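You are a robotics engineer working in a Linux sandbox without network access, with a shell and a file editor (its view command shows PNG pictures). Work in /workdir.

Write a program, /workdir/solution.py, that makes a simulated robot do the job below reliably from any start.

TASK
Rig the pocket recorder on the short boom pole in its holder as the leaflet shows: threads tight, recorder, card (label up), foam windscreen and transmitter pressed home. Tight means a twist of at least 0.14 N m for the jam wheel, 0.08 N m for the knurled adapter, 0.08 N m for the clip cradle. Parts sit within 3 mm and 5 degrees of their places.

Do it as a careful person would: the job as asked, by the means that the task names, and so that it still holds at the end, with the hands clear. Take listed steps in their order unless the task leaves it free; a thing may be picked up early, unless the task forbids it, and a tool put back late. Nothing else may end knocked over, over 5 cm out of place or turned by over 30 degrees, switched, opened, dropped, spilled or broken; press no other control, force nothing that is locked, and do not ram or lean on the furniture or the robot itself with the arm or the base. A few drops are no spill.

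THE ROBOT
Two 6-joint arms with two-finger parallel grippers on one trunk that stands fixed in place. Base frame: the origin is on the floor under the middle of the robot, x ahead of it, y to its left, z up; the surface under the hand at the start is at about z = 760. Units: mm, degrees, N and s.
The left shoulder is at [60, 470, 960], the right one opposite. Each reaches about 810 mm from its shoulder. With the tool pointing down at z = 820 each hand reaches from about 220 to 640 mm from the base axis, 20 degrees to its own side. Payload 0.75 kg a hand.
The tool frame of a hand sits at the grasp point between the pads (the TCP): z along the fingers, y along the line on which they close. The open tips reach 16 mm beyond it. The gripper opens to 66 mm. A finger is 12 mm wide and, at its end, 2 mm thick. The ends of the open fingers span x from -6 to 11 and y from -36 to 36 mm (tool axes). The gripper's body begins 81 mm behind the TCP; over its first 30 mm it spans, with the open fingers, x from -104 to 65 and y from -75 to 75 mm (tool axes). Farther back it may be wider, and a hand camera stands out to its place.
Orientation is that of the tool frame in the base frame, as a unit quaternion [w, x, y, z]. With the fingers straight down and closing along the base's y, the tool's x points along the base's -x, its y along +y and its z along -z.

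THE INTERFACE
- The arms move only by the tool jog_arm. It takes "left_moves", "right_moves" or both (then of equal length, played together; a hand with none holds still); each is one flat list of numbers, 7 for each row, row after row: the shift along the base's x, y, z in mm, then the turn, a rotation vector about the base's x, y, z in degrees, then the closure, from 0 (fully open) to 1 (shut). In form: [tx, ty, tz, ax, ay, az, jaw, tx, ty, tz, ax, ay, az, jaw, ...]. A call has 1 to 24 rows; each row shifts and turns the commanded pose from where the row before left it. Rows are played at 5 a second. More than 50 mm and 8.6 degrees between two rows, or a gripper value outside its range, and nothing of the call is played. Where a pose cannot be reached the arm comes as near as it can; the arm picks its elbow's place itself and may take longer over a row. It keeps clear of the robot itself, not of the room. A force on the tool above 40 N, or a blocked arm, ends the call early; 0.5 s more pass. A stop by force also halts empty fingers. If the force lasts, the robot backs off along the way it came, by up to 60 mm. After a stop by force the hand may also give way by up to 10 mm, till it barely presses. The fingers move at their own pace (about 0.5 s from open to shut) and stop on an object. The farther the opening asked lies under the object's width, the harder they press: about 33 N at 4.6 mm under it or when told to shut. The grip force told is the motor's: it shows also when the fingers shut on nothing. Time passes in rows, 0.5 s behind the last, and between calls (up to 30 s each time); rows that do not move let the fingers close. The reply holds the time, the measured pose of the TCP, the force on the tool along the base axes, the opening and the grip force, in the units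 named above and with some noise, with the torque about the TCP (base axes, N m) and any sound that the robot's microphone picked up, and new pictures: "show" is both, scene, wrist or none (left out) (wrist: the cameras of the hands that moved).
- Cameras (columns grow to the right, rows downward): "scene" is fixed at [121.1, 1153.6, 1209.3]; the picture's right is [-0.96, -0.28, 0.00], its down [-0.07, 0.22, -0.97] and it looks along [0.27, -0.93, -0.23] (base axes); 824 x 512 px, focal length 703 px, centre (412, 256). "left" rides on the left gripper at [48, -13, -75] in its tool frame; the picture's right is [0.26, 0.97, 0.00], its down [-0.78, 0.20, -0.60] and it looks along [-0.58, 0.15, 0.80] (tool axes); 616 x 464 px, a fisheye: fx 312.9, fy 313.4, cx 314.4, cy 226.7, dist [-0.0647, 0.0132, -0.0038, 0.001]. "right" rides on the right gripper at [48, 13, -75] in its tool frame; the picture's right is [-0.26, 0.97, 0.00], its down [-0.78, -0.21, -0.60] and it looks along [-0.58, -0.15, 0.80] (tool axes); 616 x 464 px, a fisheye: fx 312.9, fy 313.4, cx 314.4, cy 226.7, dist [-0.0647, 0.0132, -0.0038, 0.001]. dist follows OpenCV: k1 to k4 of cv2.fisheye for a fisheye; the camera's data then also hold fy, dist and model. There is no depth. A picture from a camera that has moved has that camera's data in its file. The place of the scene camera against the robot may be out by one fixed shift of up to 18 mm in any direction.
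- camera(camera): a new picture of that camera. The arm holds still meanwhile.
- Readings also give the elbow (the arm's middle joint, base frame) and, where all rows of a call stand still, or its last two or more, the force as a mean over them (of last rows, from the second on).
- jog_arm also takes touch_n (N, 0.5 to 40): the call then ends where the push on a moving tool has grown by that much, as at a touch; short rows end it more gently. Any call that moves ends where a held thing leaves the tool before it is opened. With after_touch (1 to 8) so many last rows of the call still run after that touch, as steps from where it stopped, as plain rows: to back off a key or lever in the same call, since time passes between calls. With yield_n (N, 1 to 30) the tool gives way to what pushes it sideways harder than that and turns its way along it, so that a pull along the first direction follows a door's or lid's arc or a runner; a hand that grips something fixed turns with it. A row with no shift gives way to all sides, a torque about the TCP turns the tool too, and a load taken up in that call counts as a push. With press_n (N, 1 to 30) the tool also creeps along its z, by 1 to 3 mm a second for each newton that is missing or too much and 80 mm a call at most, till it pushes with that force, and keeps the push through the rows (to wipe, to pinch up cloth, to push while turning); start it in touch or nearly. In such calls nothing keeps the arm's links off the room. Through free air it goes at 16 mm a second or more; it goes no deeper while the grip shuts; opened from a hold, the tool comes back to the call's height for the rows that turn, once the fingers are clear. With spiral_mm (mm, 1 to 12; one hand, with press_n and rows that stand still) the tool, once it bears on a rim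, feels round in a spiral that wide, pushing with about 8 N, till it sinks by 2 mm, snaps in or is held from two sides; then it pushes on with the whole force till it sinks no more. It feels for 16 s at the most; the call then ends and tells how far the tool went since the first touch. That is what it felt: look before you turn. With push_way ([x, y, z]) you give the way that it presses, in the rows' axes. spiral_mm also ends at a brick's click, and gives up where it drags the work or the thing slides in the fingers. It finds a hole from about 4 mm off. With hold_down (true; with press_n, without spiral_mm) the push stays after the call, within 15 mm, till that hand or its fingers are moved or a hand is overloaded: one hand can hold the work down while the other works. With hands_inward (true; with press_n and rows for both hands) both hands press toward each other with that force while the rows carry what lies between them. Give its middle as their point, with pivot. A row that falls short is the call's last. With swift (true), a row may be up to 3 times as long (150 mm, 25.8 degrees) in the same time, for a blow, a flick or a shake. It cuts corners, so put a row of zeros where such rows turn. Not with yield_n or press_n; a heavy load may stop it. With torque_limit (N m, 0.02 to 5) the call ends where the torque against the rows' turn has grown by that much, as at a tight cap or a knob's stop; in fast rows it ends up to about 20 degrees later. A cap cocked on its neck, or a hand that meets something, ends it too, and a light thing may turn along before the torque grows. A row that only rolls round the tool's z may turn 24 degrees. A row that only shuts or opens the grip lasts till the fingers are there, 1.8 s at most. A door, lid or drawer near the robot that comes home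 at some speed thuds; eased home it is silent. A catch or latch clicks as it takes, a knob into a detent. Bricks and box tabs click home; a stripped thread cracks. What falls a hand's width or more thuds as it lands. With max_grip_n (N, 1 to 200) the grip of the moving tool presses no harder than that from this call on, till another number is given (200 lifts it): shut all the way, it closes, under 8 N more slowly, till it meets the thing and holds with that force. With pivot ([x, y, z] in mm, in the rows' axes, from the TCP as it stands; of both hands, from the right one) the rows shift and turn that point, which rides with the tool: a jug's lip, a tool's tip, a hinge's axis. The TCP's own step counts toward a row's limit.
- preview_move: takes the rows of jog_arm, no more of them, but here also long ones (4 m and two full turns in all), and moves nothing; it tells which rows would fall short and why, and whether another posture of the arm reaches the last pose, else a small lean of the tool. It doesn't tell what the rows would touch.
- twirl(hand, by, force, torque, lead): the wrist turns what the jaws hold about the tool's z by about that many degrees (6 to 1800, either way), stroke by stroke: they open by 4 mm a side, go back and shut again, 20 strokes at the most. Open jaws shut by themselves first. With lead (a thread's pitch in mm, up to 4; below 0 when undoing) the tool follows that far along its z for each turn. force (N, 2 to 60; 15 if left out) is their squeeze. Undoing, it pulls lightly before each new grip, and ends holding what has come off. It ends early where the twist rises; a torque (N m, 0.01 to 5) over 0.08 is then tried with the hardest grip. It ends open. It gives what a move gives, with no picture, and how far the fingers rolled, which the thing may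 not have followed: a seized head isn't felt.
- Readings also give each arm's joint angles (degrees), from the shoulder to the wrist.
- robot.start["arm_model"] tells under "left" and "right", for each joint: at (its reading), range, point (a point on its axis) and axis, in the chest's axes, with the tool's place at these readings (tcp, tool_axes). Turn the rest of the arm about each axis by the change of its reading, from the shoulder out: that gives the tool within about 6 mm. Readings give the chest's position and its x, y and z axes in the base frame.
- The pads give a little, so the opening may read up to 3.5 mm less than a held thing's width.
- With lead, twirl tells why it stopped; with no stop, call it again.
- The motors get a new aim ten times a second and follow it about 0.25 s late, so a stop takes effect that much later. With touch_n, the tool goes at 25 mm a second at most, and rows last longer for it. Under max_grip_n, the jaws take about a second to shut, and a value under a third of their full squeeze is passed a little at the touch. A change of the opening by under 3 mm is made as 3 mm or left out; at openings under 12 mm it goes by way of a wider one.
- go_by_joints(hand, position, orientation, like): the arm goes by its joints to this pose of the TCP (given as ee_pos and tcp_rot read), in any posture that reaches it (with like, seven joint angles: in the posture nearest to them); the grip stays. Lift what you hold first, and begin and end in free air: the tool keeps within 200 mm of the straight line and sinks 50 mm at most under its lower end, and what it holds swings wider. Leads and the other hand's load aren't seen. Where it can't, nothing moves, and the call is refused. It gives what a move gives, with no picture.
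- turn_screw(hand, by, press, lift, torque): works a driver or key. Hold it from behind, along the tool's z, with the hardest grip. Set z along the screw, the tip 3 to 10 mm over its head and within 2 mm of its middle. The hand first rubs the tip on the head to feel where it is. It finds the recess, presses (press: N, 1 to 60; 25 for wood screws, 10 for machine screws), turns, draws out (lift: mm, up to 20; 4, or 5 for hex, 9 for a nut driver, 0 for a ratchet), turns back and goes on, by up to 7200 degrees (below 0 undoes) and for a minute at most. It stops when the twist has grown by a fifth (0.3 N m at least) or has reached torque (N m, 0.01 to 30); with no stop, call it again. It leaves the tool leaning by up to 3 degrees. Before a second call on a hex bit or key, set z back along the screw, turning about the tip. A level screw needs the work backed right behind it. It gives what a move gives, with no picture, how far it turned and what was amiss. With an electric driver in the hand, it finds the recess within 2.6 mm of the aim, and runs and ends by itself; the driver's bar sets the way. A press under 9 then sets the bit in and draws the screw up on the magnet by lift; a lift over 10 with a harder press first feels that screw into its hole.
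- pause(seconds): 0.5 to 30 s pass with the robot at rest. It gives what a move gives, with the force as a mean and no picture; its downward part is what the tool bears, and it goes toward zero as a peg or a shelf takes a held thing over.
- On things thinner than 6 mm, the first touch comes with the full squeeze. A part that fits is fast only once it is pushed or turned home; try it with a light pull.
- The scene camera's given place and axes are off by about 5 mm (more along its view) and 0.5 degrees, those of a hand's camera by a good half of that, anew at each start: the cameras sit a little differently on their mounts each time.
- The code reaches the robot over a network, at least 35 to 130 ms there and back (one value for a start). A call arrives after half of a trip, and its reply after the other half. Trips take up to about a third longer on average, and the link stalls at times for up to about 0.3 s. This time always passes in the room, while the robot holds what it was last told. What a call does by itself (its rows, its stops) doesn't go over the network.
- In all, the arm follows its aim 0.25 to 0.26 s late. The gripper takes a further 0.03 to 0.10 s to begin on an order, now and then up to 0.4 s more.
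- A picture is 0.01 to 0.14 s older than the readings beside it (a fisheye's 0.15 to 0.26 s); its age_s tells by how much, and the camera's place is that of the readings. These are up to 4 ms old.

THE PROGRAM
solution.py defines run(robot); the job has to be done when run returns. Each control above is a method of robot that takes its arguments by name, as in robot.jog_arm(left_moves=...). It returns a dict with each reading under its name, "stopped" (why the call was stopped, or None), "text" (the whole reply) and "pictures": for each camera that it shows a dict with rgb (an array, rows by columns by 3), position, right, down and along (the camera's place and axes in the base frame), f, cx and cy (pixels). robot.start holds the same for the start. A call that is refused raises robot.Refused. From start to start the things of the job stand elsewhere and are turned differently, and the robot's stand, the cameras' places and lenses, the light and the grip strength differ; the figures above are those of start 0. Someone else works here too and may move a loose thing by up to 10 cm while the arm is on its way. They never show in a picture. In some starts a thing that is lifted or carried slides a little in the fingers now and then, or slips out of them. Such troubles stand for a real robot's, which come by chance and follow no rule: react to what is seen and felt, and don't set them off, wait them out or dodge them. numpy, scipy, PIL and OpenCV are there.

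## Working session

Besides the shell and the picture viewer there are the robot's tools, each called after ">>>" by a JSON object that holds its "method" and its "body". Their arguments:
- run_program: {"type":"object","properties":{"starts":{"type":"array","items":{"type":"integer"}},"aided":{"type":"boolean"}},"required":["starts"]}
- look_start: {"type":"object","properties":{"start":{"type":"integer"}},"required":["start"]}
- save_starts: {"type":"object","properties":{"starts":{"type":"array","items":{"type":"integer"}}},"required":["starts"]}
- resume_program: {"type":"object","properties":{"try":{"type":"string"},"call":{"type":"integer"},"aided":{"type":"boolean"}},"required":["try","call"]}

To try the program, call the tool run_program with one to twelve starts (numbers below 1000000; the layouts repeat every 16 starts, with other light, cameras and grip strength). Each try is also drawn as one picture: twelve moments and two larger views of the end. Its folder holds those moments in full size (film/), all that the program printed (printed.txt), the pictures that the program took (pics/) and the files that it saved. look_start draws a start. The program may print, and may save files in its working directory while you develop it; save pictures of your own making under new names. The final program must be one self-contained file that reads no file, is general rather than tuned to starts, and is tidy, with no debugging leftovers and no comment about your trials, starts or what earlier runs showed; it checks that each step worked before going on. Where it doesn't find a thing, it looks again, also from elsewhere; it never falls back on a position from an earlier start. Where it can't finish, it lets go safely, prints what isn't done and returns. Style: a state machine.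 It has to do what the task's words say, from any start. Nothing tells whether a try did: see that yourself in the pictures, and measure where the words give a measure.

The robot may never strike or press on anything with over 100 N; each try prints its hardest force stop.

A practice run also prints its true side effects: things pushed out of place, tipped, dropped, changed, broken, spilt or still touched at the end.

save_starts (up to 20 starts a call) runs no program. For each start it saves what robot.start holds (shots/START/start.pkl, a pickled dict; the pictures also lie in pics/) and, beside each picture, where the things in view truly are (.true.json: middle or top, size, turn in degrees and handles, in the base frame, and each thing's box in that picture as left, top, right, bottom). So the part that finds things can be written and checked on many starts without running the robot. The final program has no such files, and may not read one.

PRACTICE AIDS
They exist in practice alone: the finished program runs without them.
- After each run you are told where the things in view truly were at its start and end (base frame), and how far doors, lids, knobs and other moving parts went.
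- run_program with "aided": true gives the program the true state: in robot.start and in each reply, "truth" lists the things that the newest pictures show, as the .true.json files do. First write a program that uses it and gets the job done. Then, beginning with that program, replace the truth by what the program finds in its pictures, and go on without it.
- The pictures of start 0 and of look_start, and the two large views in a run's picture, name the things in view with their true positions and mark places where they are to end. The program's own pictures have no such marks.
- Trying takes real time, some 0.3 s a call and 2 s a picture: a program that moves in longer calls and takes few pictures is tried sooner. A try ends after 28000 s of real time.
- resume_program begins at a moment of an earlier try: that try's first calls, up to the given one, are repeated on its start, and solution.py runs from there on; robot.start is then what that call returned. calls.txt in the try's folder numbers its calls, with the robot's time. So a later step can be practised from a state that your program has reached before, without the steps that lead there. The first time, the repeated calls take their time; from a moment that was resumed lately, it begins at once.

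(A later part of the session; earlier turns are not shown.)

```bash
cd /workdir; cat src/55_hand* src/60_bench*
```

```text
# ----------------------------------------------------------------------------------------------------------------------
# One arm with its gripper and camera
# ----------------------------------------------------------------------------------------------------------------------
OPEN = 66.0


def sag(q):
    """How far the command must lie from a posture to hold it against gravity."""
    upper, fore, _ = gravity_levers(q)
    none = np.zeros_like(upper)
    return np.stack([none, -0.95 * upper - 0.58 * fore, -0.55 * fore, none, none, none], axis=-1)


def row_between(first, second):
    return np.r_[second[:3, 3] - first[:3, 3], turn_of(second[:3, :3] @ first[:3, :3].T)]


def tolerances(way, across, along, angle):
    """The matrix that scales an error (shift and turn) by what may be missed across a way, along it and in angle."""
    metric = np.eye(6) / angle
    metric[:3, :3] = np.outer(way, way) / along + (np.eye(3) - np.outer(way, way)) / across
    return metric


class Hand:
    """Friction gives each joint a dead band round its command; every move takes that band up ahead of the joint."""
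    PLAY = np.array([0.25, 0.65, 0.52, 0.23, 0.12, 0.28])
    STIFFNESS = np.array([1.2, 3.0, 4.5, 1.8, 1.6, 1.0])
    JUMPINESS, MOST_STRAIN = 0.2, 6.6

    def __init__(self, robot, side, board):
        self.robot, self.side = robot, side
        self.kinematics = Kinematics(robot.start["arm_model"][side], robot.start["chest position"])
        self.calibration = Calibration(self.kinematics, side, board)
        self.sounds = ""
        self.read(robot.start)
        self.aim = self.q + sag(self.q)
        self.jaw = OPEN
        self.squeeze = 200.0
        self.gain = np.ones(3, np.float32)
        self.load, self.seat = None, np.eye(4)

    def read(self, reply):
        self.time = reply["time"]
        self.angles, self.q = reply[self.side + "_joint angles"], self.kinematics.read(reply, self.side)
        self.gap = reply[self.side + "_finger_gap"]
        self.pinch = reply[self.side + "_finger_force"]
        self.force = np.array(reply[self.side + "_ft_force"])
        self.moment = np.array(reply[self.side + "_moment"])
        self.stopped, self.text = reply.get("stopped"), reply.get("text", "")
        self.sounds += self.text.partition("heard:")[2].partition("\n")[0]

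    @property
    def tool(self):
        return self.calibration.tool(self.q)

    @property
    def part(self):
        return self.tool @ self.seat

    @property
    def twist(self):
        """The torque against a clockwise turn about the vertical, with the friction of the last joint."""
        return (self.moment @ self.tool[:3, 2]) / self.tool[2, 2]

    def joints(self, frames):
        """Readings for tool frames near the present posture, with what the latest picture showed."""
        return self.calibration.joints(inverse(self.calibration.remainder(self.q)) @ frames)

    def send(self, aims, jaws, **options):
        """Play commanded postures, one to a row (more where a row would be too long). True if all were played."""
        steps, last = [], self.aim
        for aim, jaw in zip(aims, jaws):
            row = row_between(*self.kinematics.forward(np.array([last, aim])))
            count = int(max(norm(row[:3]) / 44.0, norm(row[3:]) / 8.0, np.abs(aim - last).max() / 14.0)) + 1
            steps += [(last + (aim - last) * (k + 1) / count, jaw) for k in range(count)]
            last = aim
        for first in range(0, len(steps), 24):
            part = steps[first:first + 24]
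            postures = np.array([self.aim] + [aim for aim, _ in part])
            frames = self.kinematics.forward(postures)
            rows = [np.r_[row_between(a, b), np.clip(1.0 - jaw / OPEN, 0.0, 1.0)]
                    for a, b, (_, jaw) in zip(frames, frames[1:], part)]
            try:
                self.read(self.robot.jog_arm(**{self.side + "_moves": [float(x) for x in np.ravel(rows)]}, **options))
            except self.robot.Refused as refusal:
                raise Trouble("a move was refused: %s" % refusal)
            self.aim, self.jaw = part[-1]
            cut_short = self.stopped or "as far as the arm can" in self.text
            if cut_short:
                self.hold_here()
            if self.load and not self.holds(self.load):
                raise Lost("the %s slipped out of the fingers" % self.load)
            if cut_short:
                return False
        return True

    def hold_here(self):
        """A call that was cut short leaves the command unknown: set it so that the arm stays where it is."""
        self.aim = self.q + sag(self.q)
        frame = self.kinematics.forward(self.aim)
        x, y, z, w = Rotation.from_matrix(frame[:3, :3]).as_quat().tolist()
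        try:
            self.robot.go_by_joints(hand=self.side, position=frame[:3, 3].tolist(), orientation=[w, x, y, z],
                                    like=self.angles)
        except self.robot.Refused:
            self.aim = self.q + 0.5 * sag(self.q)

    def holds(self, name):
        """Whether the opening of the shut fingers is that for a part."""
        least = {"card": 0.4, "foam": 22.0}.get(name, WIDTHS[name] - 6.0)
        return least < self.gap < WIDTHS[name] + 3.5

    def strain(self, point, forces):
        """How far the command must run ahead of the joints for a point of the tool to push with these forces."""
        slope = jacobian(lambda q: apply(self.calibration.tool(q), point), self.q)[1]
        return np.degrees(np.asarray(forces, float) @ slope / 1000.0) / self.STIFFNESS

    def strongest(self, point, way):
        """The hardest push along a way at which the arm does not yet count as blocked."""
        return self.MOST_STRAIN / np.abs(self.strain(point, way)).max()

    def follow(self, path, jaw=None, free=True, rest=0, strain=0.0, **options):
        """Pass through postures, one to a row. In `free` air the outcome corrects what is known of the command."""
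        jaw = self.jaw if jaw is None else jaw
        path = np.vstack([self.q, path])
        strain = np.broadcast_to(strain, path[1:].shape)
        ways, anchor, way = [], self.q, np.zeros(6)
        for q in path[1:]:
            moving = np.abs(q - anchor) > 0.1
            way, anchor = np.where(moving, np.sign(q - anchor), way), np.where(moving, q, anchor)
            ways.append(way)
        aims = list(path[1:] + sag(path[1:]) + np.array(ways) * self.PLAY + strain)
        aims = [self.q + sag(self.q) + 0.7 * ways[0] * self.PLAY + strain[0]] + aims + aims[-1:] * rest
        done = self.send(aims, [jaw] * len(aims), **options)
        if done and free:
            offset = self.aim - self.q - sag(self.q)
            went = way * (self.q - path[0]) > 0.15
            lash = np.where(went | (np.ptp(path, axis=0) > 2.0), way * self.PLAY, np.clip(offset, -self.PLAY, self.PLAY))
            self.aim = self.aim + 0.7 * (lash - offset)
        return done

    def line(self, goal, step=10.0, angle=4.0):
        """Postures along the straight way of the tool to a frame."""
        start = self.tool
        change = step_to(start, goal)
        count = int(max(norm(change[:3]) / step, norm(change[3:]) / angle)) + 1
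        return self.joints(np.array([nudged(start, change * (k + 1) / count) for k in range(count)]))

    def slide(self, goal, step=10.0, **options):
        path = self.line(goal, step)
        if self.kinematics.slack(path).min() < -8.0:
            raise Trouble("out of reach")
        return self.follow(path, **options)

    def miss(self, goal, point):
        return small_steps(self.tool @ pose(point), goal @ pose(point))

    def steering(self, point, metric, errors):
        """Joint steps that undo errors of a point of the tool. The large joints jerk, so few of them are used."""
        here = self.tool @ pose(point)
        slope = metric @ jacobian(lambda q: small_steps(here, self.calibration.tool(q) @ pose(point)), self.q)[1]
        errors, choices = np.atleast_2d(errors) @ metric, []
        for used in corners((0, 1), (0, 1), (0, 1)):
            part = slope * np.r_[used, 1, 1, 1]
            steps = errors @ part @ np.linalg.inv(part.T @ part + 0.05 * np.eye(6))
            jerks = (norm(part.T[:3]) ** 2).sum() * self.JUMPINESS ** 2 / 2
            choices.append((np.mean(norm(errors - steps @ part.T) ** 2) + jerks, steps))
        return min(choices, key=lambda choice: choice[0])[1]

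    def settle(self, goal, point=np.zeros(3), way=EZ, across=0.8, along=1.5, angle=1.5, tries=6):
        """Bring a point of the tool to its place within the tolerances across and along a way."""
        metric = tolerances(way, across, along, angle)
        for _ in range(tries):
            error = self.miss(goal, point)
            if norm(metric @ error) < 1.2:
                return True
            if not self.follow(self.q + self.steering(point, metric, error), rest=1):
                return False
        return norm(metric @ self.miss(goal, point)) < 2.0

    def plunge(self, goal, point, way, circles=(), force=0.0):
        """Press a point of the tool along a way toward its place, then rub round it in circles of these radii."""
        error = self.miss(goal, point)
        side = unit(np.cross(way, EX if abs(way[0]) < 0.8 else EY))
        rubs = [np.r_[radius * turn(way * angle) @ side, 0, 0, 0] for radius in circles for angle in range(0, 360, 45)]
        errors = np.array([0.5 * error, error] + [error + rub for rub in rubs] + [error] * bool(rubs))
        return self.follow(self.q + self.steering(point, tolerances(way, 0.4, 1.5, 2.0), errors), free=False, rest=1,
                           strain=self.strain(point, force * way))

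    def push(self, goal, point, way, force, lead=1.5):
        """Push a point of the tool along the line that leads to its place, with about that force."""
        ahead = self.miss(goal, point)[:3] @ way
        target = self.joints(shifted(goal, (lead - ahead) * way))
        self.follow([target], free=False, rest=2, strain=self.strain(point, force * way))
        return self.miss(goal, point)[:3] @ way

    def relax(self):
        """Stop pushing on whatever the tool touches."""
        self.follow([self.q], free=False)

    def wait(self, rows=1, **options):
        return self.send([self.aim] * rows, [self.jaw] * rows, **options)

    def grip(self, jaw, squeeze=200.0):
        """Work the fingers and wait until they stand."""
        self.jaw = jaw
        options = {} if squeeze == self.squeeze else {"max_grip_n": squeeze}
        self.squeeze = squeeze
        for _ in range(4):
            before = self.gap
            self.wait(2, **options)
            pressing = jaw < self.gap and self.pinch > 0.7 * min(squeeze, 22.0)
            if pressing or abs(self.gap - jaw) < 1.5 or abs(self.gap - before) < 0.4:
                break

    def look(self, cells=0):
        """A picture with the camera's true pose: from the grid where it shows, else from the joints."""
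        self.wait(2)
        picture = Picture(self.robot.camera(camera=self.side)["pictures"][self.side])
        picture.frame = self.tool @ self.calibration.mount
        picture.fingers = picture.hidden = paint(picture, finger_pieces(self.gap), self.tool, 14 if cells else 3)
        if self.load:
            picture.hidden = picture.hidden | paint(picture, SHAPES[self.load], self.tool @ self.seat, 8)
        green = is_green(picture.soft) & (picture.hidden == 0)
        if green.sum() > 8000:
            self.gain = (BOARD_GREEN / np.median(picture.soft[green], axis=0)).astype(np.float32)
        grid = GridFit(picture, picture.frame)
        if grid.solve(cells):
            doubt = 1.0 + 2.0 * (len(self.calibration.sightings) < 6)
            away = small_steps(picture.frame, grid.frame)
            if cells or (norm(away[:3]) < 5.0 * doubt and norm(away[3:]) < 1.5 * doubt):
                self.calibration.add_sighting(self.q, grid.frame, grid.information)
                picture.frame, picture.located = self.tool @ self.calibration.mount, True
                if grid.support > 400:
                    picture.frame = grid.frame
        picture.soft = picture.soft * self.gain
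        picture.hidden = picture.fingers
        picture.tool = picture.frame @ inverse(self.calibration.mount)
        return picture

    def find_fingers(self, picture):
        """Learn from the edges of the open fingers how the camera sits on the tool."""
        masked, picture.hidden = picture.hidden, np.zeros_like(picture.hidden)
        camera = inverse(self.calibration.mount)
        fingers = [Piece(apply(camera, piece.points), "dark") for piece in finger_pieces(self.gap)[:2]]
        fit = Fit([picture], fingers, picture.frame, loose(4.0, 0.5), (24, 16, 10, 6, 4, 3, 2, 2))
        picture.hidden = masked
        if fit.quality > 0.3:
            mount = inverse(fit.frame @ camera) @ picture.frame
            axes = np.kron(np.eye(2), mount[:3, :3])
            self.calibration.add_seat(mount, axes @ np.linalg.inv(fit.spread) @ axes.T)
        return fit
# ----------------------------------------------------------------------------------------------------------------------
# Moving about over the board, and looking at it
# ----------------------------------------------------------------------------------------------------------------------
SIGHT = unit([-0.25, 0.0, 0.97])


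def tool_turns(azimuth, lean, spin):
    """Tool orientations that point down, leaned toward an azimuth; without spin the camera is on the near side."""
    return about(2, azimuth) @ about(1, 180.0 - np.asarray(lean, float)) @ about(2, spin)


def spaced(waypoints, kinematics, step):
    """Postures along straight joint moves, no more than `step` mm apart at the tool."""
    path = []
    for first, second in zip(waypoints, waypoints[1:]):
        probe = kinematics.forward(first + np.linspace(0, 1, 9)[:, None] * (second - first))
        moves = small_steps(probe[:-1], probe[1:])
        length = 8 * max(norm(moves[:, :3]).max(), 5.6 * norm(moves[:, 3:]).max(), 0.45 * np.abs(second - first).max())
        count = int(length / step) + 1
        path += list(first + np.arange(1, count + 1)[:, None] / count * (second - first))


class Bench:
    """The board with what is known to lie on it, and the two hands. One hand works while the other is parked."""

    def __init__(self, robot):
        self.board = find_board(robot.start)
        self.hands = {side: Hand(robot, side, self.board) for side in ("right", "left")}
        self.parts = {}
        self.fixtures = boxes_at(np.eye(4), [((-150, 150), (-450, 450), (0, 40)), ((20, 150), (-80, 420), (0, 105))])
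        self.random = np.random.default_rng(0)
        self.out = {"right", "left"}

    def boxes(self, *without):
        boxes = surroundings(self.board) + self.fixtures
        for name, frame in self.parts.items():
            if name not in without:
                boxes = boxes + boxes_at(frame, BOUNDS[name])
        return boxes

    def balls(self, hand, jaw=None):
        balls = hand_balls(max(hand.gap, jaw or 0.0))
        return np.vstack([balls, load_balls(hand.load, hand.seat)]) if hand.load else balls

    def route(self, hand, goal, jaw=None):
        """Waypoints to a posture: straight if there is room, else the shortest detour overhead that is found."""
        calibration, balls, boxes = hand.calibration, self.balls(hand, jaw), self.boxes()
        ends = calibration.modelled(np.array([hand.q, goal]), calibration.terms)
        tight = room_for(ends, balls, boxes)

        def spare(waypoints):
            frames = calibration.modelled(spaced(waypoints, hand.kinematics, 12.0), calibration.terms)
            away = norm(frames[:, None, :3, 3] - ends[:, :3, 3])
            return (room_for(frames, balls, boxes) - np.minimum(28.0, (0.8 * tight - 1.0 + 0.2 * away).min(axis=1))).min()

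        def lifted(index, height):
            shift = height * np.r_[self.random.normal((-0.3, 0.0), 0.35), 1.0]
            q = calibration.joints(shifted(ends[index], shift))
            return np.clip(q, *(hand.kinematics.limits + (5.0, -5.0)).T)

        options = [[hand.q, goal]]
        for height in np.repeat((25.0, 50.0, 80.0, 120.0, 170.0), 4):
            first, second = lifted(0, height), lifted(1, height)
            options += [[hand.q, first, goal], [hand.q, second, goal], [hand.q, first, second, goal]]
        best = (-1e3, None)
        for waypoints in options:
            if len(waypoints) > 2 and (np.ptp(np.array(waypoints)[:, 3::2], axis=0)
                                       > np.abs(goal - hand.q)[3::2] + 90.0).any():
                continue
            if len(waypoints) == 2 or hand.kinematics.slack(np.array(waypoints[1:-1])).min() > -5.0:
                best = max(best, (spare(waypoints), waypoints), key=lambda option: option[0])
                if best[0] >= 0.0:
                    break
        if best[0] < -8.0:
            raise Trouble("no free way")
        return best[1]

    def travel(self, hand, goal, jaw=None):
        """Go to a posture through free air, with the other hand out of the way."""
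        for side in self.out - {hand.side}:
            self.park(self.hands[side])
        self.out = {hand.side}
        self.go(hand, goal, jaw)

    def go(self, hand, goal, jaw=None):
        path = spaced(self.route(hand, goal, jaw), hand.kinematics, 40.0)
        before = np.vstack([hand.q, path])[-2]
        if not hand.follow(np.vstack([path[:-1], before + np.array([[0.6], [0.9], [1.0]]) * (goal - before)]), jaw):
            raise Trouble("the %s arm was stopped: %s" % (hand.side, hand.stopped))

    def park(self, hand):
        outward = 1.0 if hand.side == "left" else -1.0
        self.go(hand, hand.kinematics.backward(pose((330.0, 560.0 * outward, 1030.0), tool_turns(0.0, 0.0, 0.0))))

    def viewpoint(self, hand, target, distance, elevation=60.0, unlike=(), toward=None, without=()):
        """A posture that shows a point between the fingers, seen from about that elevation or along `toward`."""
        count = 1500
        turns = tool_turns(self.random.uniform(-180, 180, count), 85.0 * np.sqrt(self.random.uniform(0, 1, count)),
                           self.random.uniform(-180, 180, count))
        sights = turns @ SIGHT
        eyes = target - distance * sights
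        frames = pose(eyes - turns @ hand.calibration.mount[:3, 3], turns)
        q = hand.calibration.joints(frames)
        if toward is None:
            cost = np.abs(np.degrees(np.arcsin(-sights[:, 2])) - elevation)
        else:
            cost = np.degrees(np.arccos(np.clip(sights @ unit(toward), -1.0, 1.0)))
        cost = cost + 0.08 * np.abs(q - hand.q).max(axis=1) + 0.04 * np.abs(q[:, 3::2]).max(axis=1)
        for eye in unlike:
            cost += np.maximum(0.0, 40.0 - np.degrees(np.arccos(np.clip(sights @ unit(target - eye), -1.0, 1.0))))
        good = np.flatnonzero((hand.kinematics.slack(q) > 4.0) & (q[:, 4] > 20.0))
        good = good[room_for(frames[good], self.balls(hand), self.boxes()) > 22.0]
        if not len(good):
            return None, 1e3
        lines = target - sights[good, None] * np.linspace(15.0, distance, 20)[:, None]
        cost[good] += 60.0 * (clearance(lines, 0.0, self.boxes(*without)) < 2.0)
        best = good[np.argmin(cost[good])]
        return q[best], cost[best]

    def view(self, target, distance, hand=None, cells=0, **wishes):
        """A picture of a point, by the given hand or else by the one that is better placed."""
        for _ in range(3):
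            choices = []
            for other in [hand] if hand else self.hands.values():
                q, cost = self.viewpoint(other, np.asarray(target, float), distance, **wishes)
                choices.append((cost + 15.0 * (other.side not in self.out), other, q))
            _, chosen, q = min(choices, key=lambda choice: choice[0])
            if q is None:
                distance *= 1.2
                continue
            try:
                self.travel(chosen, q)
                return chosen.look(cells)
            except Lost:
                raise
            except Trouble as trouble:
                print("on the way to a view: %s" % trouble)
        raise Trouble("no place to look from")

    def anchor(self, hand):
        """Tie an arm to the board with a picture of the board's corner on its side."""
        end = 1.0 if hand.side == "left" else -1.0
        for x, y, distance in ((-60, 340, 270), (-90, 360, 240), (0, 330, 300), (-100, 300, 270), (40, 360, 250)):
            picture = self.view((x, y * end, 0.0), distance, hand, cells=4, elevation=80.0)
            if picture.located:
                hand.find_fingers(picture)
                return picture
        raise Trouble("the board's grid was not recognised")

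    def survey(self):
        """Pictures of the whole board from both hands."""
        pictures = []
        for side, end in (("left", 1.0), ("right", -1.0)):
            hand = self.hands[side]
            if not hand.calibration.sightings:
                pictures.append(self.anchor(hand))
            middle = np.clip(-self.board[1], -100.0, 100.0)
            for x, share in ((30, 0.0), (-50, 0.25), (0, 0.5), (-50, 0.75), (10, 1.0)):
                y = 370.0 * end + share * (middle - 370.0 * end)
                pictures.append(self.view((x, y, 0.0), 260.0, hand, elevation=68.0,
                                          unlike=[picture.frame[:3, 3] for picture in pictures[-1:]]))
                if pictures[-1].located and len(hand.calibration.seats) < 4:
                    hand.find_fingers(pictures[-1])
        return [picture for picture in pictures if picture.located]

    def covers(self, *without):
        return [(SHAPES[name], frame) for name, frame in self.parts.items() if name not in without]

    def take_stock(self):
        """Find the holder, the parts and the wooden blocks."""
        pictures = self.survey()
        holder = find_holder(pictures)
        note('holder', holder.frame[:3, 3], round(holder.quality, 2), len(pictures))
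        if holder.quality < 0.2:
            raise Trouble("the pole's holder was not found")
        self.parts = {"holder": holder.frame, "stud": flat(*holder.frame[:2, 3], 0.0, 0.0)}
        for name in ("wheel", "transmitter", "cradle", "recorder", "foam", "adapter", "card"):
            fit = search(name, pictures, self.covers())
            note('stock', name, fit and (fit.frame[:3, 3], round(fit.merit, 2)))
            if fit and fit.merit > 0.3:
                self.parts[name] = fit.frame
        self.fixtures = find_blocks(pictures, self.covers())

    def views(self, target, distance, count=2, earlier=(), **wishes):
        """Pictures of a point from different sides."""
        pictures = list(earlier)
        for _ in range(count):
            pictures.append(self.view(target, distance, unlike=[picture.frame[:3, 3] for picture in pictures], **wishes))
        return pictures

    def find(self, name):
        """Look for a loose part: where it was last, then round that place, then all over the board."""
        def found(pictures, near=None, radius=1e3):
            fit = search(name, pictures, self.covers(name), near, radius)
            note('find', name, radius, fit and (fit.frame[:3, 3], round(yaw_of(fit.frame)), round(tilt_of(fit.frame)), round(fit.merit, 2)))
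            if fit and fit.merit > 0.3:
                self.parts[name] = squared_up(name, fit.frame)
            return fit and fit.merit > 0.3

        for _ in range(3):
            if name in self.parts:
                spot = apply(self.parts[name], middle_of(name))
                pictures = self.views(spot, 175.0, without=(name,))
                if found(pictures, spot, 35.0):
                    return self.find_front(name)
                if found(self.views(spot, 290.0, 3, pictures, elevation=70.0, without=(name,)), spot, 200.0):
                    continue
                del self.parts[name]
            found(self.survey())
        raise Trouble("the %s was not found" % name)

    def find_front(self, name):
        """The outlines of foam and card do not tell where the mouth and the label are: look at one side for them."""
        if name not in FRONTS:
            return
        spot, facing = FRONTS[name]
        for _ in range(4):
            frame = self.parts[name]
            picture = self.view(apply(frame, spot), 150.0, toward=-frame[:3, :3] @ facing - 0.8 * EZ, without=(name,))
            fit = Fit([picture], SHAPES[name][:1], frame, lying_spread(frame, 1.5, 3.0), covers=self.covers(name))
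            if shows_front(name, picture, fit.frame):
                return
            self.parts[name] = swung(frame, apply(frame, middle_of(name)), 180.0 * frame[:3, :3] @ np.cross(facing, EX))
        raise Trouble("the front of the %s was not seen" % name)
```

```bash
cd /workdir; cat src/70_handling*
```

```text
# ----------------------------------------------------------------------------------------------------------------------
# Taking parts, and setting them down where another grip is needed
# ----------------------------------------------------------------------------------------------------------------------
PAD, TIP = 4.0, 15.5
CAMERA_PLACE = (48.0, 0.0, -75.0)
SQUEEZES = {"foam": 15.0}
# How far a part may shift and turn in the fingers before it has to be taken anew.
SLIDES = {"card": (np.inf, np.inf), "foam": (10.0, 20.0)}


def pinches(point, turns, bite):
    """Tool frames with the pads at a point and the finger tips `bite` mm beyond it."""
    pad = np.stack(np.broadcast_arrays(PAD, 0.0, TIP - np.asarray(bite, float)), axis=-1)
    return pose(point - (turns @ pad[..., None])[..., 0], turns)


def ring_grips(turns, low, high):
    """Grips round an upright cylinder between two heights, with the finger tips just over the lower one."""
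    upright, sideways = np.abs(turns[..., 2, 2]), np.abs(turns[..., 2, 0])
    height = np.minimum(high - 2.0, low + 1.2 + 5.0 * upright + 5.0 * sideways)
    bite = np.maximum((height - low - 1.2 - 5.0 * sideways) / upright, 1.5)
    return pinches(np.multiply.outer(height, EZ), turns, bite)


def grips(name):
    """The ways to hold a part, as tool frames in the part's axes, and how much each is worse than the best."""
    def family(azimuths, leans):
        azimuth, lean, spin = corners(azimuths, leans, (0.0, 180.0)).T
        return tool_turns(azimuth, lean, spin), np.abs(lean)

    if name == "wheel":
        turns, lean = family(np.arange(0, 360, 15), np.arange(0, 50, 8))
        return ring_grips(turns, 0.0, WHEEL_HEIGHT), lean / 45.0
    if name == "adapter":
        turns, lean = map(np.concatenate, zip(family(np.arange(0, 360, 30), (0, 10, 20, 30, 40)),
                                              family((-90, 90), np.r_[44:60:3, 60:140:10])))
        return pinches(9.0 * EZ, turns, 6.0), np.maximum(lean / 60.0, (lean - 45.0) / 8.0)
    if name == "cradle":
        turns, lean = family((90, -90), np.arange(0, 62, 4))
        return pinches((0.0, -22.0, 27.0), turns, 5.0), lean / 45.0
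    if name == "recorder":
        turns, lean = family((90, -90), np.arange(0, 50, 4))
        return pinches((0.0, -3.0, 18.0), turns, 8.0), lean / 45.0
    if name == "card":
        turns, lean = family((0, 180), np.arange(0, 50, 4))
        return pinches((0.0, 0.0, 28.0), turns, 3.0), lean / 40.0
    turns, lean = family((-90, 90), np.arange(36, 140, 4))
    if name == "foam":
        return pinches((0.0, 0.0, 27.0), turns, 7.0), np.abs(lean - 75.0) / 60.0
    tools = pinches((0.0, 0.0, 36.0), turns, 3.0)
    plug_hidden = np.clip((10.0 - apply(tools, [CAMERA_PLACE])[:, 0, 2]) / 25.0, 0.0, None)
    return tools, np.abs(lean - 70.0) / 60.0 + plug_hidden


def jaw_for(name):
    return min(OPEN, WIDTHS[name] + 16.0)


class Handler(Bench):
    def __init__(self, robot):
        super().__init__(robot)
        self.holds, self.slides = {}, dict.fromkeys(WIDTHS, 0)

    def ease(self, hand, tools, jaw, boxes):
        """How comfortably a hand passes through rows of tool frames (... x steps x 4 x 4): -inf if it cannot."""
        q = hand.calibration.joints(tools)
        slack = hand.kinematics.slack(q).min(axis=-1)
        good = (slack > 3.0) & (np.abs(np.diff(q, axis=-2)).max(axis=(-1, -2)) < 60.0)
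        ease = np.full(slack.shape, -np.inf)
        if good.any():
            balls = hand_balls(jaw)
            balls[:, 3] += np.clip((TIP - balls[:, 2] - 10.0) / 12.0, 0.0, 6.0)
            room = room_for(tools[good], balls, boxes[1:]).min(axis=-1) - 1.5
            floor = room_for(tools[good], balls, boxes[:1]).min(axis=-1)
            elbow, wrist = q[good][..., 2].min(axis=-1) - hand.kinematics.crank, q[good][..., 4].min(axis=-1)
            ease[good] = np.where((room > 0.0) & (floor > 0.0), np.minimum(slack[good] / 12.0, 1.5) + np.minimum(room / 6.0, 1.0)
                                  + np.minimum(wrist / 40.0, 0.7) - np.maximum(0.0, 45.0 - elbow) / 15.0, -np.inf)
        return ease

    def ease_of_taking(self, hand, name, frames, tools):
        """The same for taking a part from places (or leaving it there) by each of several grips."""
        at = frames[..., None, :, :] @ tools
        steps = np.stack([at @ pose((0.0, 0.0, -50.0)), at, shifted(at, (0.0, 0.0, 35.0))], axis=-3)
        ease = self.ease(hand, steps, jaw_for(name), self.boxes(name))
        return np.where(np.abs(at[..., 2, 1]) < 0.1, ease - (1.0 + at[..., 2, 2]), -np.inf)

    def free_places(self, name, count):
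        """Frames in which a part could rest on the open board."""
        reach = norm(solid_points(name) - middle_of(name)).max()
        places = self.random.uniform(-1.0, 1.0, (3000, 2)) * (BOARD_HALF - 0.7 * reach - 10.0)
        room = clearance(np.c_[places, np.full(len(places), 6.0)][:, None], 0.0, self.boxes(name)[1:])
        places = places[room > reach + 14.0][:count]
        ups = [up for up in UPS[name][:1 + (name == "adapter")]]
        return np.array([resting(name, ups[index % len(ups)], place, self.random.uniform(-180.0, 180.0))
                         for index, place in enumerate(places)])

    def plan(self, name, ways, without=()):
        """How to get a part along one of several ways (frames x steps): (hand, grip, way, None) if one grip will do,
        else (hand, grip, None, place) to set it down first."""
        tools, cost = grips(name)
        boxes = self.boxes(name, *without)
        at_goal, taking, best = {}, {}, (-np.inf, None)
        for side, hand in self.hands.items():
            at_goal[side] = self.ease(hand, ways[None] @ tools[:, None, None], WIDTHS[name] + 8.0, boxes) - cost[:, None]
            taking[side] = self.ease_of_taking(hand, name, self.parts[name], tools)
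            total = at_goal[side] + taking[side][:, None]
            grip, way = np.unravel_index(total.argmax(), total.shape)
            if total[grip, way] > best[0]:
                best = (total[grip, way], (hand, tools[grip], ways[way], None))
        if best[0] > 3.5:
            return best[1]
        places = self.free_places(name, 260)
        onward, central = np.full(len(places), -np.inf), np.zeros(len(places))
        for side, hand in self.hands.items():
            useful = np.argsort(-at_goal[side].max(axis=1))[:min(60, np.isfinite(at_goal[side].max(axis=1)).sum())]
            if len(useful):
                ease = self.ease_of_taking(hand, name, places, tools[useful]) + at_goal[side].max(axis=1)[useful]
                onward = np.maximum(onward, ease.max(axis=1))
        if np.isfinite(onward).any():
            central = -0.01 * norm(places[:, :3, 3] - places[onward.argmax(), :3, 3])
        for side, hand in self.hands.items():
            useful = np.argsort(-taking[side])[:min(60, np.isfinite(taking[side]).sum())]
            if len(useful):
                ease = self.ease_of_taking(hand, name, places, tools[useful]) + taking[side][useful]
                total = np.where(np.isfinite(onward), onward - 1.8, central - 20.0)[:, None] + 0.25 * (ease - 6.0)
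                place, grip = np.unravel_index(total.argmax(), total.shape)
                if total[place, grip] > best[0]:
                    best = (total[place, grip], (hand, tools[useful[grip]], None, places[place]))
        if best[1] is None:
            raise Trouble("no grip reaches the " + name)
        return best[1]

    def refit(self, name, pictures, shift=3.0, yaw=6.0):
        """Correct the place of a lying part from new pictures. False if it is not there."""
        guess = self.parts[name]
        fit = Fit(pictures, SHAPES[name], guess, lying_spread(guess, shift, yaw), (14, 10, 7, 5, 3, 2, 2), self.covers(name))
        note('refit', name, step_to(guess, fit.frame), round(fit.quality, 2), round(fit.seen, 2))
        if fit.quality < 0.35 or fit.seen < 0.3:
            return False
        self.parts[name] = squared_up(name, fit.frame)
        return True

    def inspect(self, hand, carried=False):
        """Look how the load sits in the fingers; a large change is believed only if it fits clearly better.
        A load that has been `carried` may have slid far."""
        def fit_from(seat, shift, angle, reaches):
            return Fit([picture], pieces, picture.tool @ seat,
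                       loose_in_world(seat, (shift, 0.5, shift), (angle / 3.5, angle, angle / 3.5), pad), reaches, covers)

        def support(seat):
            edges = Edges(picture, pieces, picture.tool @ seat, 8)
            return edges.strength.sum() / (edges.count + 30.0) if edges.count else 0.0

        def slid(seat, since):
            change = seat @ inverse(since)
            return norm(apply(change, pad) - pad), norm(turn_of(change[:3, :3]))

        def merit(fit):
            return fit.quality - np.dot(slid(inverse(picture.tool) @ fit.frame, before), (0.002, 0.0015))

        def better(fit, seats, margin):
            other = max((fit_from(seat, 3.0, 6.0, (14, 9, 6, 4, 3, 2, 2)) for seat in seats), key=merit)
            note('   tight/wide', round(fit.quality, 2), round(other.quality, 2), round(other.seen, 2), step_to(fit.frame, other.frame))
            return other if merit(other) > merit(fit) + margin and other.seen > 0.5 * fit.seen else fit

        picture, name, before, pad = hand.look(), hand.load, hand.seat, np.array([PAD, 0.0, 10.0])
        pieces = held_pieces(name, hand.gap, unit(apply(inverse(before), hand.calibration.mount[:3, 3]) - middle_of(name)))
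        covers = self.covers("holder", "stud", "wheel", "adapter") if name in ("card", "transmitter") else ()
        fit = fit_from(before, 1.0, 2.2, (5, 3, 2, 2))
        fit = better(fit, [shifted(before, shift) for shift in 4.0 * np.array([0 * EX, EX, -EX, EZ, -EZ])], 0.07)
        if carried and fit.quality < 0.55:
            angles = np.arange(-24, 25, 12) if name == "foam" else np.arange(-60, 61, 12)
            seats = [shifted(swung(before, pad, angle * EY), (x, 0.0, z))
                     for x, z, angle in corners(np.arange(-12, 13, 4), np.arange(-8, 17, 4), angles)]
            fit = better(fit, sorted(seats, key=support)[-12:], 0.09 + 0.04 * self.slides[name])
        note('inspect', name, step_to(before, inverse(picture.tool) @ fit.frame), round(fit.quality, 2), round(fit.seen, 2), hand.gap, off_truth(self, name, fit.frame))
        if fit.quality > 0.25:
            hand.seat = inverse(picture.tool) @ fit.frame
        if carried and np.any(np.array(slid(hand.seat, inverse(self.holds[name][1]))) > SLIDES.get(name, (6.0, 12.0))):
            self.slides[name] += 1
            raise Slid("the %s has slid in the fingers" % name)
        return picture

    def take(self, hand, name, grip):
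        """Close the fingers on a part where a last picture shows it."""
        self.travel(hand, hand.calibration.joints(self.parts[name] @ grip @ pose((0.0, 0.0, -50.0))), OPEN)
        if not self.refit(name, [hand.look()]):
            raise Trouble("the %s is no longer where it was" % name)
        goal, pad = self.parts[name] @ grip, np.array([PAD, 0.0, TIP - 5.0])
        near = goal @ pose((0.0, 0.0, -22.0))
        hand.slide(near, jaw=jaw_for(name))
        hand.settle(near, pad, goal[:3, 1], across=3.0, along=1.2)
        hand.slide(goal, 5.0)
        hand.settle(goal, pad, EZ, across=1.6, along=1.0)
        note('take', name, hand.miss(goal, pad), hand.force)
        if norm(hand.miss(goal, pad)[:3]) > 5.0:
            raise Trouble("the fingers did not get round the " + name)
        hand.grip(0.0, SQUEEZES.get(name, 200.0))
        if not hand.holds(name):
            raise Trouble("the fingers missed the " + name)
        hand.load, hand.seat = name, inverse(hand.tool) @ self.parts.pop(name)
        hand.seat[1, 3] = inverse(grip)[1, 3]
        self.holds[name] = hand, grip

    def release(self, hand, back=45.0):
        name = hand.load
        hand.relax()
        self.parts[name], hand.load = squared_up(name, hand.tool @ hand.seat), None
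        hand.grip(min(OPEN, WIDTHS[name] + 12.0))
        self.withdraw(hand, back)

    def withdraw(self, hand, back=45.0):
        """Draw the open fingers back along themselves, or as near to that as the wrist allows."""
        tool = hand.tool
        paths = [hand.line(shifted(tool, length * unit(rise * EZ - tool[:3, 2])))
                 for length in (back, 0.6 * back) for rise in (0.0, 0.6, 2.0)]
        slacks = np.array([hand.kinematics.slack(path).min() for path in paths])
        hand.follow(paths[np.argmax(np.minimum(slacks, 0.0))])

    def set_down(self, hand, place):
        self.travel(hand, hand.calibration.joints(shifted(place, (0.0, 0.0, 25.0)) @ inverse(hand.seat)))
        self.inspect(hand)
        hand.slide(shifted(place, (0.0, 0.0, -0.8)) @ inverse(hand.seat), 4.0, free=False)
        self.release(hand)

    def fetch(self, name, ways, without=()):
        """Get a part into a hand that can take it along one of the ways. Gives that hand and way."""
        hand = self.holds[name][0] if name in self.holds else None
        if hand and hand.load == name:
            ease = self.ease(hand, ways @ inverse(hand.seat), WIDTHS[name] + 8.0, self.boxes(name, *without))
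            return hand, ways[ease.argmax()]
        for _ in range(5):
            self.find(name)
            hand, grip, way, place = self.plan(name, ways, without)
            note('plan', name, hand.side, 'grip', grip[:3, 2], grip[:3, 0], 'relay' if way is None else 'direct', None if place is None else (place[:3, 3], round(yaw_of(place)), round(tilt_of(place))))
            self.take(hand, name, grip)
            hand.slide(shifted(hand.tool, (0.0, 0.0, 35.0)), 7.0)
            self.inspect(hand, carried=True)
            if way is not None:
                return hand, way
            self.set_down(hand, place)
        raise Trouble("found no good grip on the " + name)

    def let_go(self, keep):
        """After trouble: set down what is held, unless it is to be kept, and bring the open hand into free air."""
        for side in list(self.out):
            hand = self.hands[side]
            try:
                if hand.load and hand.holds(hand.load):
                    if keep:
                        continue
                    self.put_away(hand)
            except Trouble as trouble:
                print("while setting down: %s" % trouble)
            width = max(hand.gap, WIDTHS.get(hand.load, 0.0))
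            if hand.load:
                self.parts[hand.load], hand.load = resting(hand.load, UPS[hand.load][0], hand.part[:2, 3], 0.0), None
            try:
                hand.relax()
                hand.grip(min(OPEN, width + 12.0))
                self.withdraw(hand)
                hand.grip(OPEN)
            except Trouble as trouble:
                print("while letting go: %s" % trouble)

    def clear_hands(self):
        for side in list(self.out):
            try:
                self.park(self.hands[side])
            except Trouble:
                self.withdraw(self.hands[side], 60.0)

    def put_away(self, hand):
        """Set the load down close by, as near to its resting attitude as the hand can bring it."""
        name, best = hand.load, (-np.inf, None)
        free = self.free_places(name, 300)
        for angle in (0.0, 12.0, -12.0, 25.0, -25.0, 40.0, -40.0):
            places = free @ swung(np.eye(4), middle_of(name), angle * hand.seat[1, :3])
            places[:, 2, 3] -= apply(places, solid_points(name))[..., 2].min(axis=1)
            ease = self.ease_of_taking(hand, name, places, inverse(hand.seat)[None])[:, 0]
            score = ease - 0.004 * norm(places[:, :3, 3] - hand.part[:3, 3]) - abs(angle) / 8.0
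            best = max(best, (score.max(), places[score.argmax()]), key=lambda option: option[0])
        if best[1] is None:
            raise Trouble("no place for the " + name)
        self.set_down(hand, best[1])
```

```bash
cd /workdir; cat src/80_rigging*
```

```text
# ----------------------------------------------------------------------------------------------------------------------
# The threads
# ----------------------------------------------------------------------------------------------------------------------
class Thread:
    """Heights of a part's lower face: on the screw's end, where the thread begins, and when it is tight."""

    def __init__(self, rim, home, turns, pitch):
        self.rim, self.home, self.pitch = rim, home, pitch
        self.entry = home + turns * pitch


ADAPTER_HOME = STUD_SHOULDER + WHEEL_HEIGHT
THREADS = {"wheel": Thread(STUD_TOP, STUD_SHOULDER, 4, 1.59),
           "adapter": Thread(STUD_TOP, ADAPTER_HOME, 3, 1.59),
           "cradle": Thread(ADAPTER_HOME + ADAPTER_HEIGHT + 0.3, ADAPTER_HOME + ADAPTER_BODY, 4, 1.27)}
TWISTS = {"wheel": 0.25, "adapter": 0.12}
CRADLE_YAW, FIRST_TURN, STROKE_STEP = 180.0, 60.0, 7.5
CRANK_SPOT, CRANK_BITE, CRANK_FORCE = np.array([35.0, -37.0, CRADLE_FLOOR + 15.0]), 7.0, 9.5


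class Screwer(Handler):
    def __init__(self, robot):
        super().__init__(robot)
        self.to_turn, self.stop_yaw = {}, CRADLE_YAW

    def on_stud(self, height, yaw=0.0, offset=(0.0, 0.0)):
        return flat(*(self.parts["stud"][:2, 3] + offset), height, yaw)

    def fit_near(self, pictures, pieces, frame, spread, covers=()):
        """A fit from the expected place; if that is poor, the best of fits from other places and turns."""
        fit = Fit(pictures, pieces, frame, spread, (14, 10, 7, 5, 3, 2, 2), covers)
        if fit.quality < 0.45:
            guesses = [shifted(frame, shift) for shift in corners(np.arange(-24, 25, 8), np.arange(-24, 25, 8), (0,))]
            guesses += [swung(frame, self.parts["stud"][:3, 3], yaw * EZ) for yaw in range(10, 360, 10)]
            other = max((Fit(pictures, pieces, guess, spread, (14, 10, 7, 5, 3, 2, 2), covers) for guess in guesses),
                        key=lambda other: other.quality)
            if other.quality > fit.quality + 0.1:
                return other
        return fit

    def move_stud(self, place):
        shift = np.r_[place[:2], 0.0] - self.on_stud(0.0)[:3, 3]
        for name in ("holder", "stud", *self.to_turn):
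            self.parts[name] = shifted(self.parts[name], shift)

    def fit_stack(self, pictures, below, covers=()):
        """A fit of the stud with the parts that are tight on it."""
        pieces = SHAPES["stud"][1::2] if "adapter" in below else SHAPES["stud"]
        for name in below:
            pieces = pieces + moved(SHAPES[name], pose(THREADS[name].home * EZ))
        return self.fit_near(pictures, pieces, self.on_stud(0.0), loose((3.0, 3.0, 0.5), (0.1, 0.1, 0.5)), covers)

    def measure_stud(self, below):
        """Find the stud's axis from close by."""
        pictures = []
        for _ in range(3):
            pictures = self.views(self.on_stud(98.0)[:3, 3], 140.0, 2, pictures, elevation=35.0, without=("stud", *below))
            fit = self.fit_stack(pictures, below)
            note('stud', fit.frame[:3, 3], round(fit.quality, 2))
            if fit.quality > 0.3:
                return self.move_stud(fit.frame[:3, 3])
        raise Trouble("the stud was not seen")

    def start_thread(self, name):
        """Set a part on the screw's end and turn it till a light pull shows that it has caught."""
        thread = THREADS[name]
        self.to_turn.pop(name, None)
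        below = list(THREADS)[:list(THREADS).index(name)]
        self.measure_stud(below)
        steps = ((thread.rim + 25.0, 0.0), (thread.rim, 0.0), (thread.entry, FIRST_TURN / 2), (thread.entry, FIRST_TURN))
        yaws = [CRADLE_YAW] if name == "cradle" else np.arange(0.0, 360.0, 15.0)
        hand, way = self.fetch(name, np.array([[self.on_stud(z, yaw - turned) for z, turned in steps] for yaw in yaws]))

        def at(height, turned=0.0, offset=(0.0, 0.0)):
            return self.on_stud(height, yaw_of(way[0]) - turned, offset) @ inverse(hand.seat)

        first = max(thread.entry, thread.rim - 2.5)
        self.travel(hand, hand.calibration.joints(at(thread.rim + 18.0)))
        for attempt in range(6):
            offset = self.random.normal(0.0, 0.3 * attempt, 2)
            self.inspect(hand, carried=True)
            hand.slide(at(thread.rim + 6.0), 4.0)
            hand.settle(at(thread.rim + 3.5, 0.0, offset), hand.seat[:3, 3], across=0.5, along=1.5)
            sh(hand, 'over')
            for circles in ((), (2.4,), (2.4, 3.6)):
                hand.plunge(at(first - 1.5, 0.0, offset), hand.seat[:3, 3], -EZ, circles)
                self.inspect(hand)
                sh(hand, 'plunged')
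                if hand.part[2, 3] < (first + 1.0 if circles else thread.rim - 2.5):
                    break
            offset = hand.part[:2, 3] - self.parts["stud"][:2, 3]
            if hand.part[2, 3] < thread.rim + 0.3 and norm(offset) < 4.0:
                for _ in range(4 * (first > thread.entry)):
                    hand.push(at(thread.entry, 0.0, offset), hand.seat[:3, 3], -EZ, 1.0, lead=3.0)
                    sh(hand, 'sunk')
                    if hand.part[2, 3] < thread.entry + 1.0:
                        break
                low = max(thread.entry, hand.part[2, 3] - 2.0) - 1.5
                turning = [at(low, turned, offset) for turned in np.r_[0.0, np.linspace(0.0, FIRST_TURN, 11)]]
                hand.follow(hand.joints(np.array(turning)), free=False, strain=hand.strain(hand.seat[:3, 3], -2.5 * EZ))
                sh(hand, 'turned')
                low = hand.part[2, 3]
                hand.plunge(shifted(hand.tool, 7.0 * EZ), hand.seat[:3, 3], EZ)
                self.inspect(hand)
                sh(hand, 'pulled')
                if hand.part[2, 3] < min(low + 3.0, thread.entry + 3.5):
                    self.move_stud(self.on_stud(0.0, 0.0, 0.5 * offset)[:3, 3])
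                    self.to_turn[name] = 360.0 * (thread.entry - thread.home) / thread.pitch - FIRST_TURN
                    self.release(hand)
                    self.parts[name] = self.on_stud(thread.entry, yaw_of(self.parts[name]))
                    return
            hand.slide(shifted(hand.tool, (thread.rim + 10.0 - hand.part[2, 3]) * EZ), 4.0)
            hand.slide(at(thread.rim + 12.0))
        raise Trouble("the %s did not catch its thread" % name)

    def measure_height(self, name):
        """Look at a part on the stud from the side, and tell how far it stands over its seat."""
        frame, pictures = self.parts[name], []
        for _ in range(2):
            pictures = self.views(apply(frame, middle_of(name)), 150.0, 2, pictures, elevation=35.0,
                                  without=("stud", *THREADS))
            fit = self.fit_near(pictures, SHAPES[name], frame, loose(3.0, (0.3, 0.3, 8.0)))
            note('height', name, fit.frame[:3, 3], round(yaw_of(fit.frame), 1), round(fit.quality, 2))
            if fit.quality > 0.3:
                self.move_stud(fit.frame[:3, 3])
                self.parts[name] = flat(*fit.frame[:3, 3], yaw_of(fit.frame))
                return fit.frame[2, 3] - THREADS[name].home
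        raise Lost("the %s was not seen on the stud" % name)

    def sweep(self, name):
        """The hand and the tool frames of the best clockwise stroke round a part that is down on the stud."""
        azimuths = -STROKE_STEP * np.arange(48 + 20)
        boxes, best = self.boxes(name, "stud"), (-np.inf, None, None)
        centre = self.on_stud(THREADS[name].home)
        for hand in self.hands.values():
            for lean, spin, _ in corners(np.arange(0, 56, 5), (0, 180), (0,)):
                turns = tool_turns(azimuths, lean, spin)
                tools = centre @ (pinches(4.6 * EZ, turns, 6.5) if name == "wheel" else ring_grips(turns, 1.5, ADAPTER_BODY))
                ease = self.ease(hand, np.stack([tools[:-1], tools[1:]], axis=1), WIDTHS[name] + 13.0, boxes)
                q = hand.calibration.joints(tools)
                ease[np.abs(np.diff(q, axis=0)).max(axis=1) > 20.0] = -np.inf
                for count in (20, 16, 12, 8, 6):
                    worst = np.lib.stride_tricks.sliding_window_view(ease, count).min(axis=1)
                    for first in np.argsort(-worst)[:6]:
                        score = worst[first] + 0.1 * count - lean / 30.0
                        entry = np.array([tools[first] @ pose((0.0, 0.0, -40.0)), tools[first]])
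                        if score > best[0] and np.isfinite(self.ease(hand, entry[None], OPEN, boxes)[0]):
                            best = (score, hand, tools[first:first + count + 1])
        if best[1] is None:
            raise Trouble("no hand can turn the " + name)
        return best[1:]

    def stroke(self, hand, name, tools, friction):
        """Turn the gripped part along a stroke, in short steps where its seat may be near. True once it is tight."""
        index = firm = 0
        while index < len(tools) - 1:
            part = tools[index + 1:index + (7 if self.to_turn[name] > 150.0 and not firm else 2)]
            if not hand.follow(hand.joints(part), free=False) or not hand.holds(name):
                raise Trouble("the fingers lost the " + name)
            index, self.to_turn[name] = index + len(part), self.to_turn[name] - STROKE_STEP * len(part)
            if hand.twist - friction > TWISTS[name]:
                hand.wait(3)
            firm = firm + 1 if hand.twist - friction > TWISTS[name] else 0
            TW.append(hand.twist - friction)
            if firm == (1 if name == "wheel" else 3):
                return True
        return False

    def run_down(self, name):
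        """Turn wheel or adapter stroke by stroke, till it stands a twist well over the one asked."""
        thread, pad, wide = THREADS[name], np.array([PAD, 0.0, 10.0]), WIDTHS[name] + 13.0
        self.measure_height(name)
        hand, stroke = self.sweep(name)

        def tools():
            rise = thread.pitch * max(0.0, self.to_turn[name]) / 360.0
            return shifted(stroke, rise * (1.0 if name == "wheel" else 0.5) * EZ)

        note('sweep', name, hand.side, len(stroke) - 1, 'lean', round(180 - tilt_of(stroke[0])))
        self.travel(hand, hand.calibration.joints(tools()[0] @ pose((0.0, 0.0, -40.0))), wide)
        hand.look()
        hand.slide(tools()[0], 6.0)
        friction = []
        for part in np.array_split(tools()[1:], 6):
            hand.follow(hand.joints(part))
            friction.append(hand.twist)
        note('friction', np.array2string(np.array(friction), precision=2))
        tight = False
        while not tight:
            if self.to_turn[name] < -720.0:
                self.to_turn[name] = 0.0
                raise Trouble("the %s did not come tight" % name)
            hand.follow(hand.joints(tools()[-2::-1]))
            hand.settle(tools()[0], pad, across=1.0, along=1.2)
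            hand.grip(0.0, 13.0 if name == "wheel" else 200.0)
            tight = self.stroke(hand, name, tools(), np.median(friction))
            note('stroke', CALLS[0], round(self.to_turn[name]), (100 * np.array(TW)).round().astype(int), hand.gap, TW.clear())
            hand.relax()
            hand.grip(wide)
        self.parts[name] = self.on_stud(thread.home)
        self.withdraw(hand)
        if self.measure_height(name) > 1.3:
            raise Trouble("the %s is not down on its seat" % name)

    def crank_grip(self, riders):
        """The hand and its orientation with which the shut finger tips best go round the stud."""
        azimuth, lean, spin = corners(np.arange(-90, 91, 15), np.arange(0, 51, 5), (0, 180)).T
        turns = tool_turns(azimuth, lean, spin)
        spots = [apply(self.on_stud(THREADS["cradle"].entry, yaw), CRANK_SPOT) for yaw in range(0, 360, 30)]
        tools = pinches(np.array(spots + [spots[-1] + 30.0 * EZ]), turns[:, None], CRANK_BITE)
        boxes = self.boxes("stud", *THREADS, *riders)
        scores = {side: self.ease(hand, tools, 0.0, boxes) - lean / 20.0 - spin / 900.0 for side, hand in self.hands.items()}
        side = max(scores, key=lambda side: scores[side].max())
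        if not np.isfinite(scores[side].max()):
            raise Trouble("no hand can turn the cradle")
        return self.hands[side], turns[scores[side].argmax()]

    def cradle_to_turn(self):
        """The count of what the cradle has still to turn, corrected by how it was last seen."""
        self.to_turn["cradle"] += wrap(yaw_of(self.parts["cradle"]) - self.stop_yaw - self.to_turn["cradle"])
        return self.to_turn["cradle"]

    def crank(self, riders):
        """Drive the cradle round with the shut finger tips against the outside of a wing, till it stands a firm push."""
        def place(left):
            return self.on_stud(thread.home + thread.pitch * max(0.0, left) / 360.0, self.stop_yaw + left)

        def at(left, shift=np.zeros(3)):
            return pinches(apply(place(left), CRANK_SPOT + shift), rotation, CRANK_BITE)

        thread, tip = THREADS["cradle"], np.array([PAD, 0.0, TIP - CRANK_BITE])
        hand, rotation = self.crank_grip(riders)
        left, outward = self.cradle_to_turn() + 40.0, unit(CRANK_SPOT * (1, 1, 0))
        note('crank', hand.side, 'lean', round(180 - tilt_of(pose(rotation=rotation))), 'left', left)
        self.travel(hand, hand.calibration.joints(at(left, 30.0 * EZ)), 0.0)
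        hand.look()
        hand.settle(at(left, 18.0 * EZ), tip, across=1.5)
        hand.slide(at(left), 5.0)
        force, crept, trim = 2.0, 0.0, np.zeros(3)
        while force <= CRANK_FORCE:
            if left < -500.0:
                raise Lost("the cradle did not come tight")
            ahead = left - np.array([0.5, 1.0]) * (2.0 if force > 2.0 else 12.0 if left > 20.0 else 7.0)
            push = -force * about(2, self.stop_yaw + ahead + 15.0)[:, :, 0]
            hand.follow(hand.joints(np.array([at(angle, trim) for angle in ahead])), free=False, rest=int(force > 2.0),
                        strain=hand.strain(tip, push))
            spot = apply(inverse(place(left)) @ hand.tool, tip)
            gone = math.degrees(np.angle(complex(*CRANK_SPOT[:2]) / complex(*spot[:2])))
            missed = (norm(CRANK_SPOT[:2]) - norm(spot[:2])) * outward + (CRANK_SPOT[2] - spot[2]) * EZ
            trim = np.clip(0.8 * trim + 0.4 * missed, -3.0, 3.0)
            if force > 2.0 or gone < 3.0 or norm(missed) > 3.5: note('crank', CALLS[0], round(left), round(gone, 1), force, round(missed @ outward, 1), round(missed[2], 1), hand.force)
            left, crept = left - gone, crept + gone
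            self.to_turn["cradle"] = min(left, self.to_turn["cradle"])
            if gone > (3.0 if force == 2.0 else 6.0) or crept > 15.0:
                force, crept = 2.0, 0.0
            elif force == 2.0 or gone < 1.5:
                force += 2.5
        hand.relax()
        hand.slide(at(left + 20.0), 4.0)
        hand.slide(shifted(hand.tool, 30.0 * EZ))
        change = place(self.to_turn["cradle"]) @ inverse(self.parts["cradle"])
        for name in riders:
            self.parts[name] = change @ self.parts[name]

    def tighten_cradle(self):
        """The cradle is tight when it stands the push after all its turns, down on the adapter."""
        self.measure_height("cradle")
        self.crank(("cradle",))
        height, left = self.measure_height("cradle"), self.cradle_to_turn()
        if height > 3.0 or (left > 20.0 and (height > 0.8 or abs(wrap(left)) > 20.0)):
            raise Trouble("the cradle is not at its stop")
        self.stop_yaw, self.to_turn["cradle"] = yaw_of(self.parts["cradle"]), 0.0
        self.parts["cradle"][2, 3] = THREADS["cradle"].home
```

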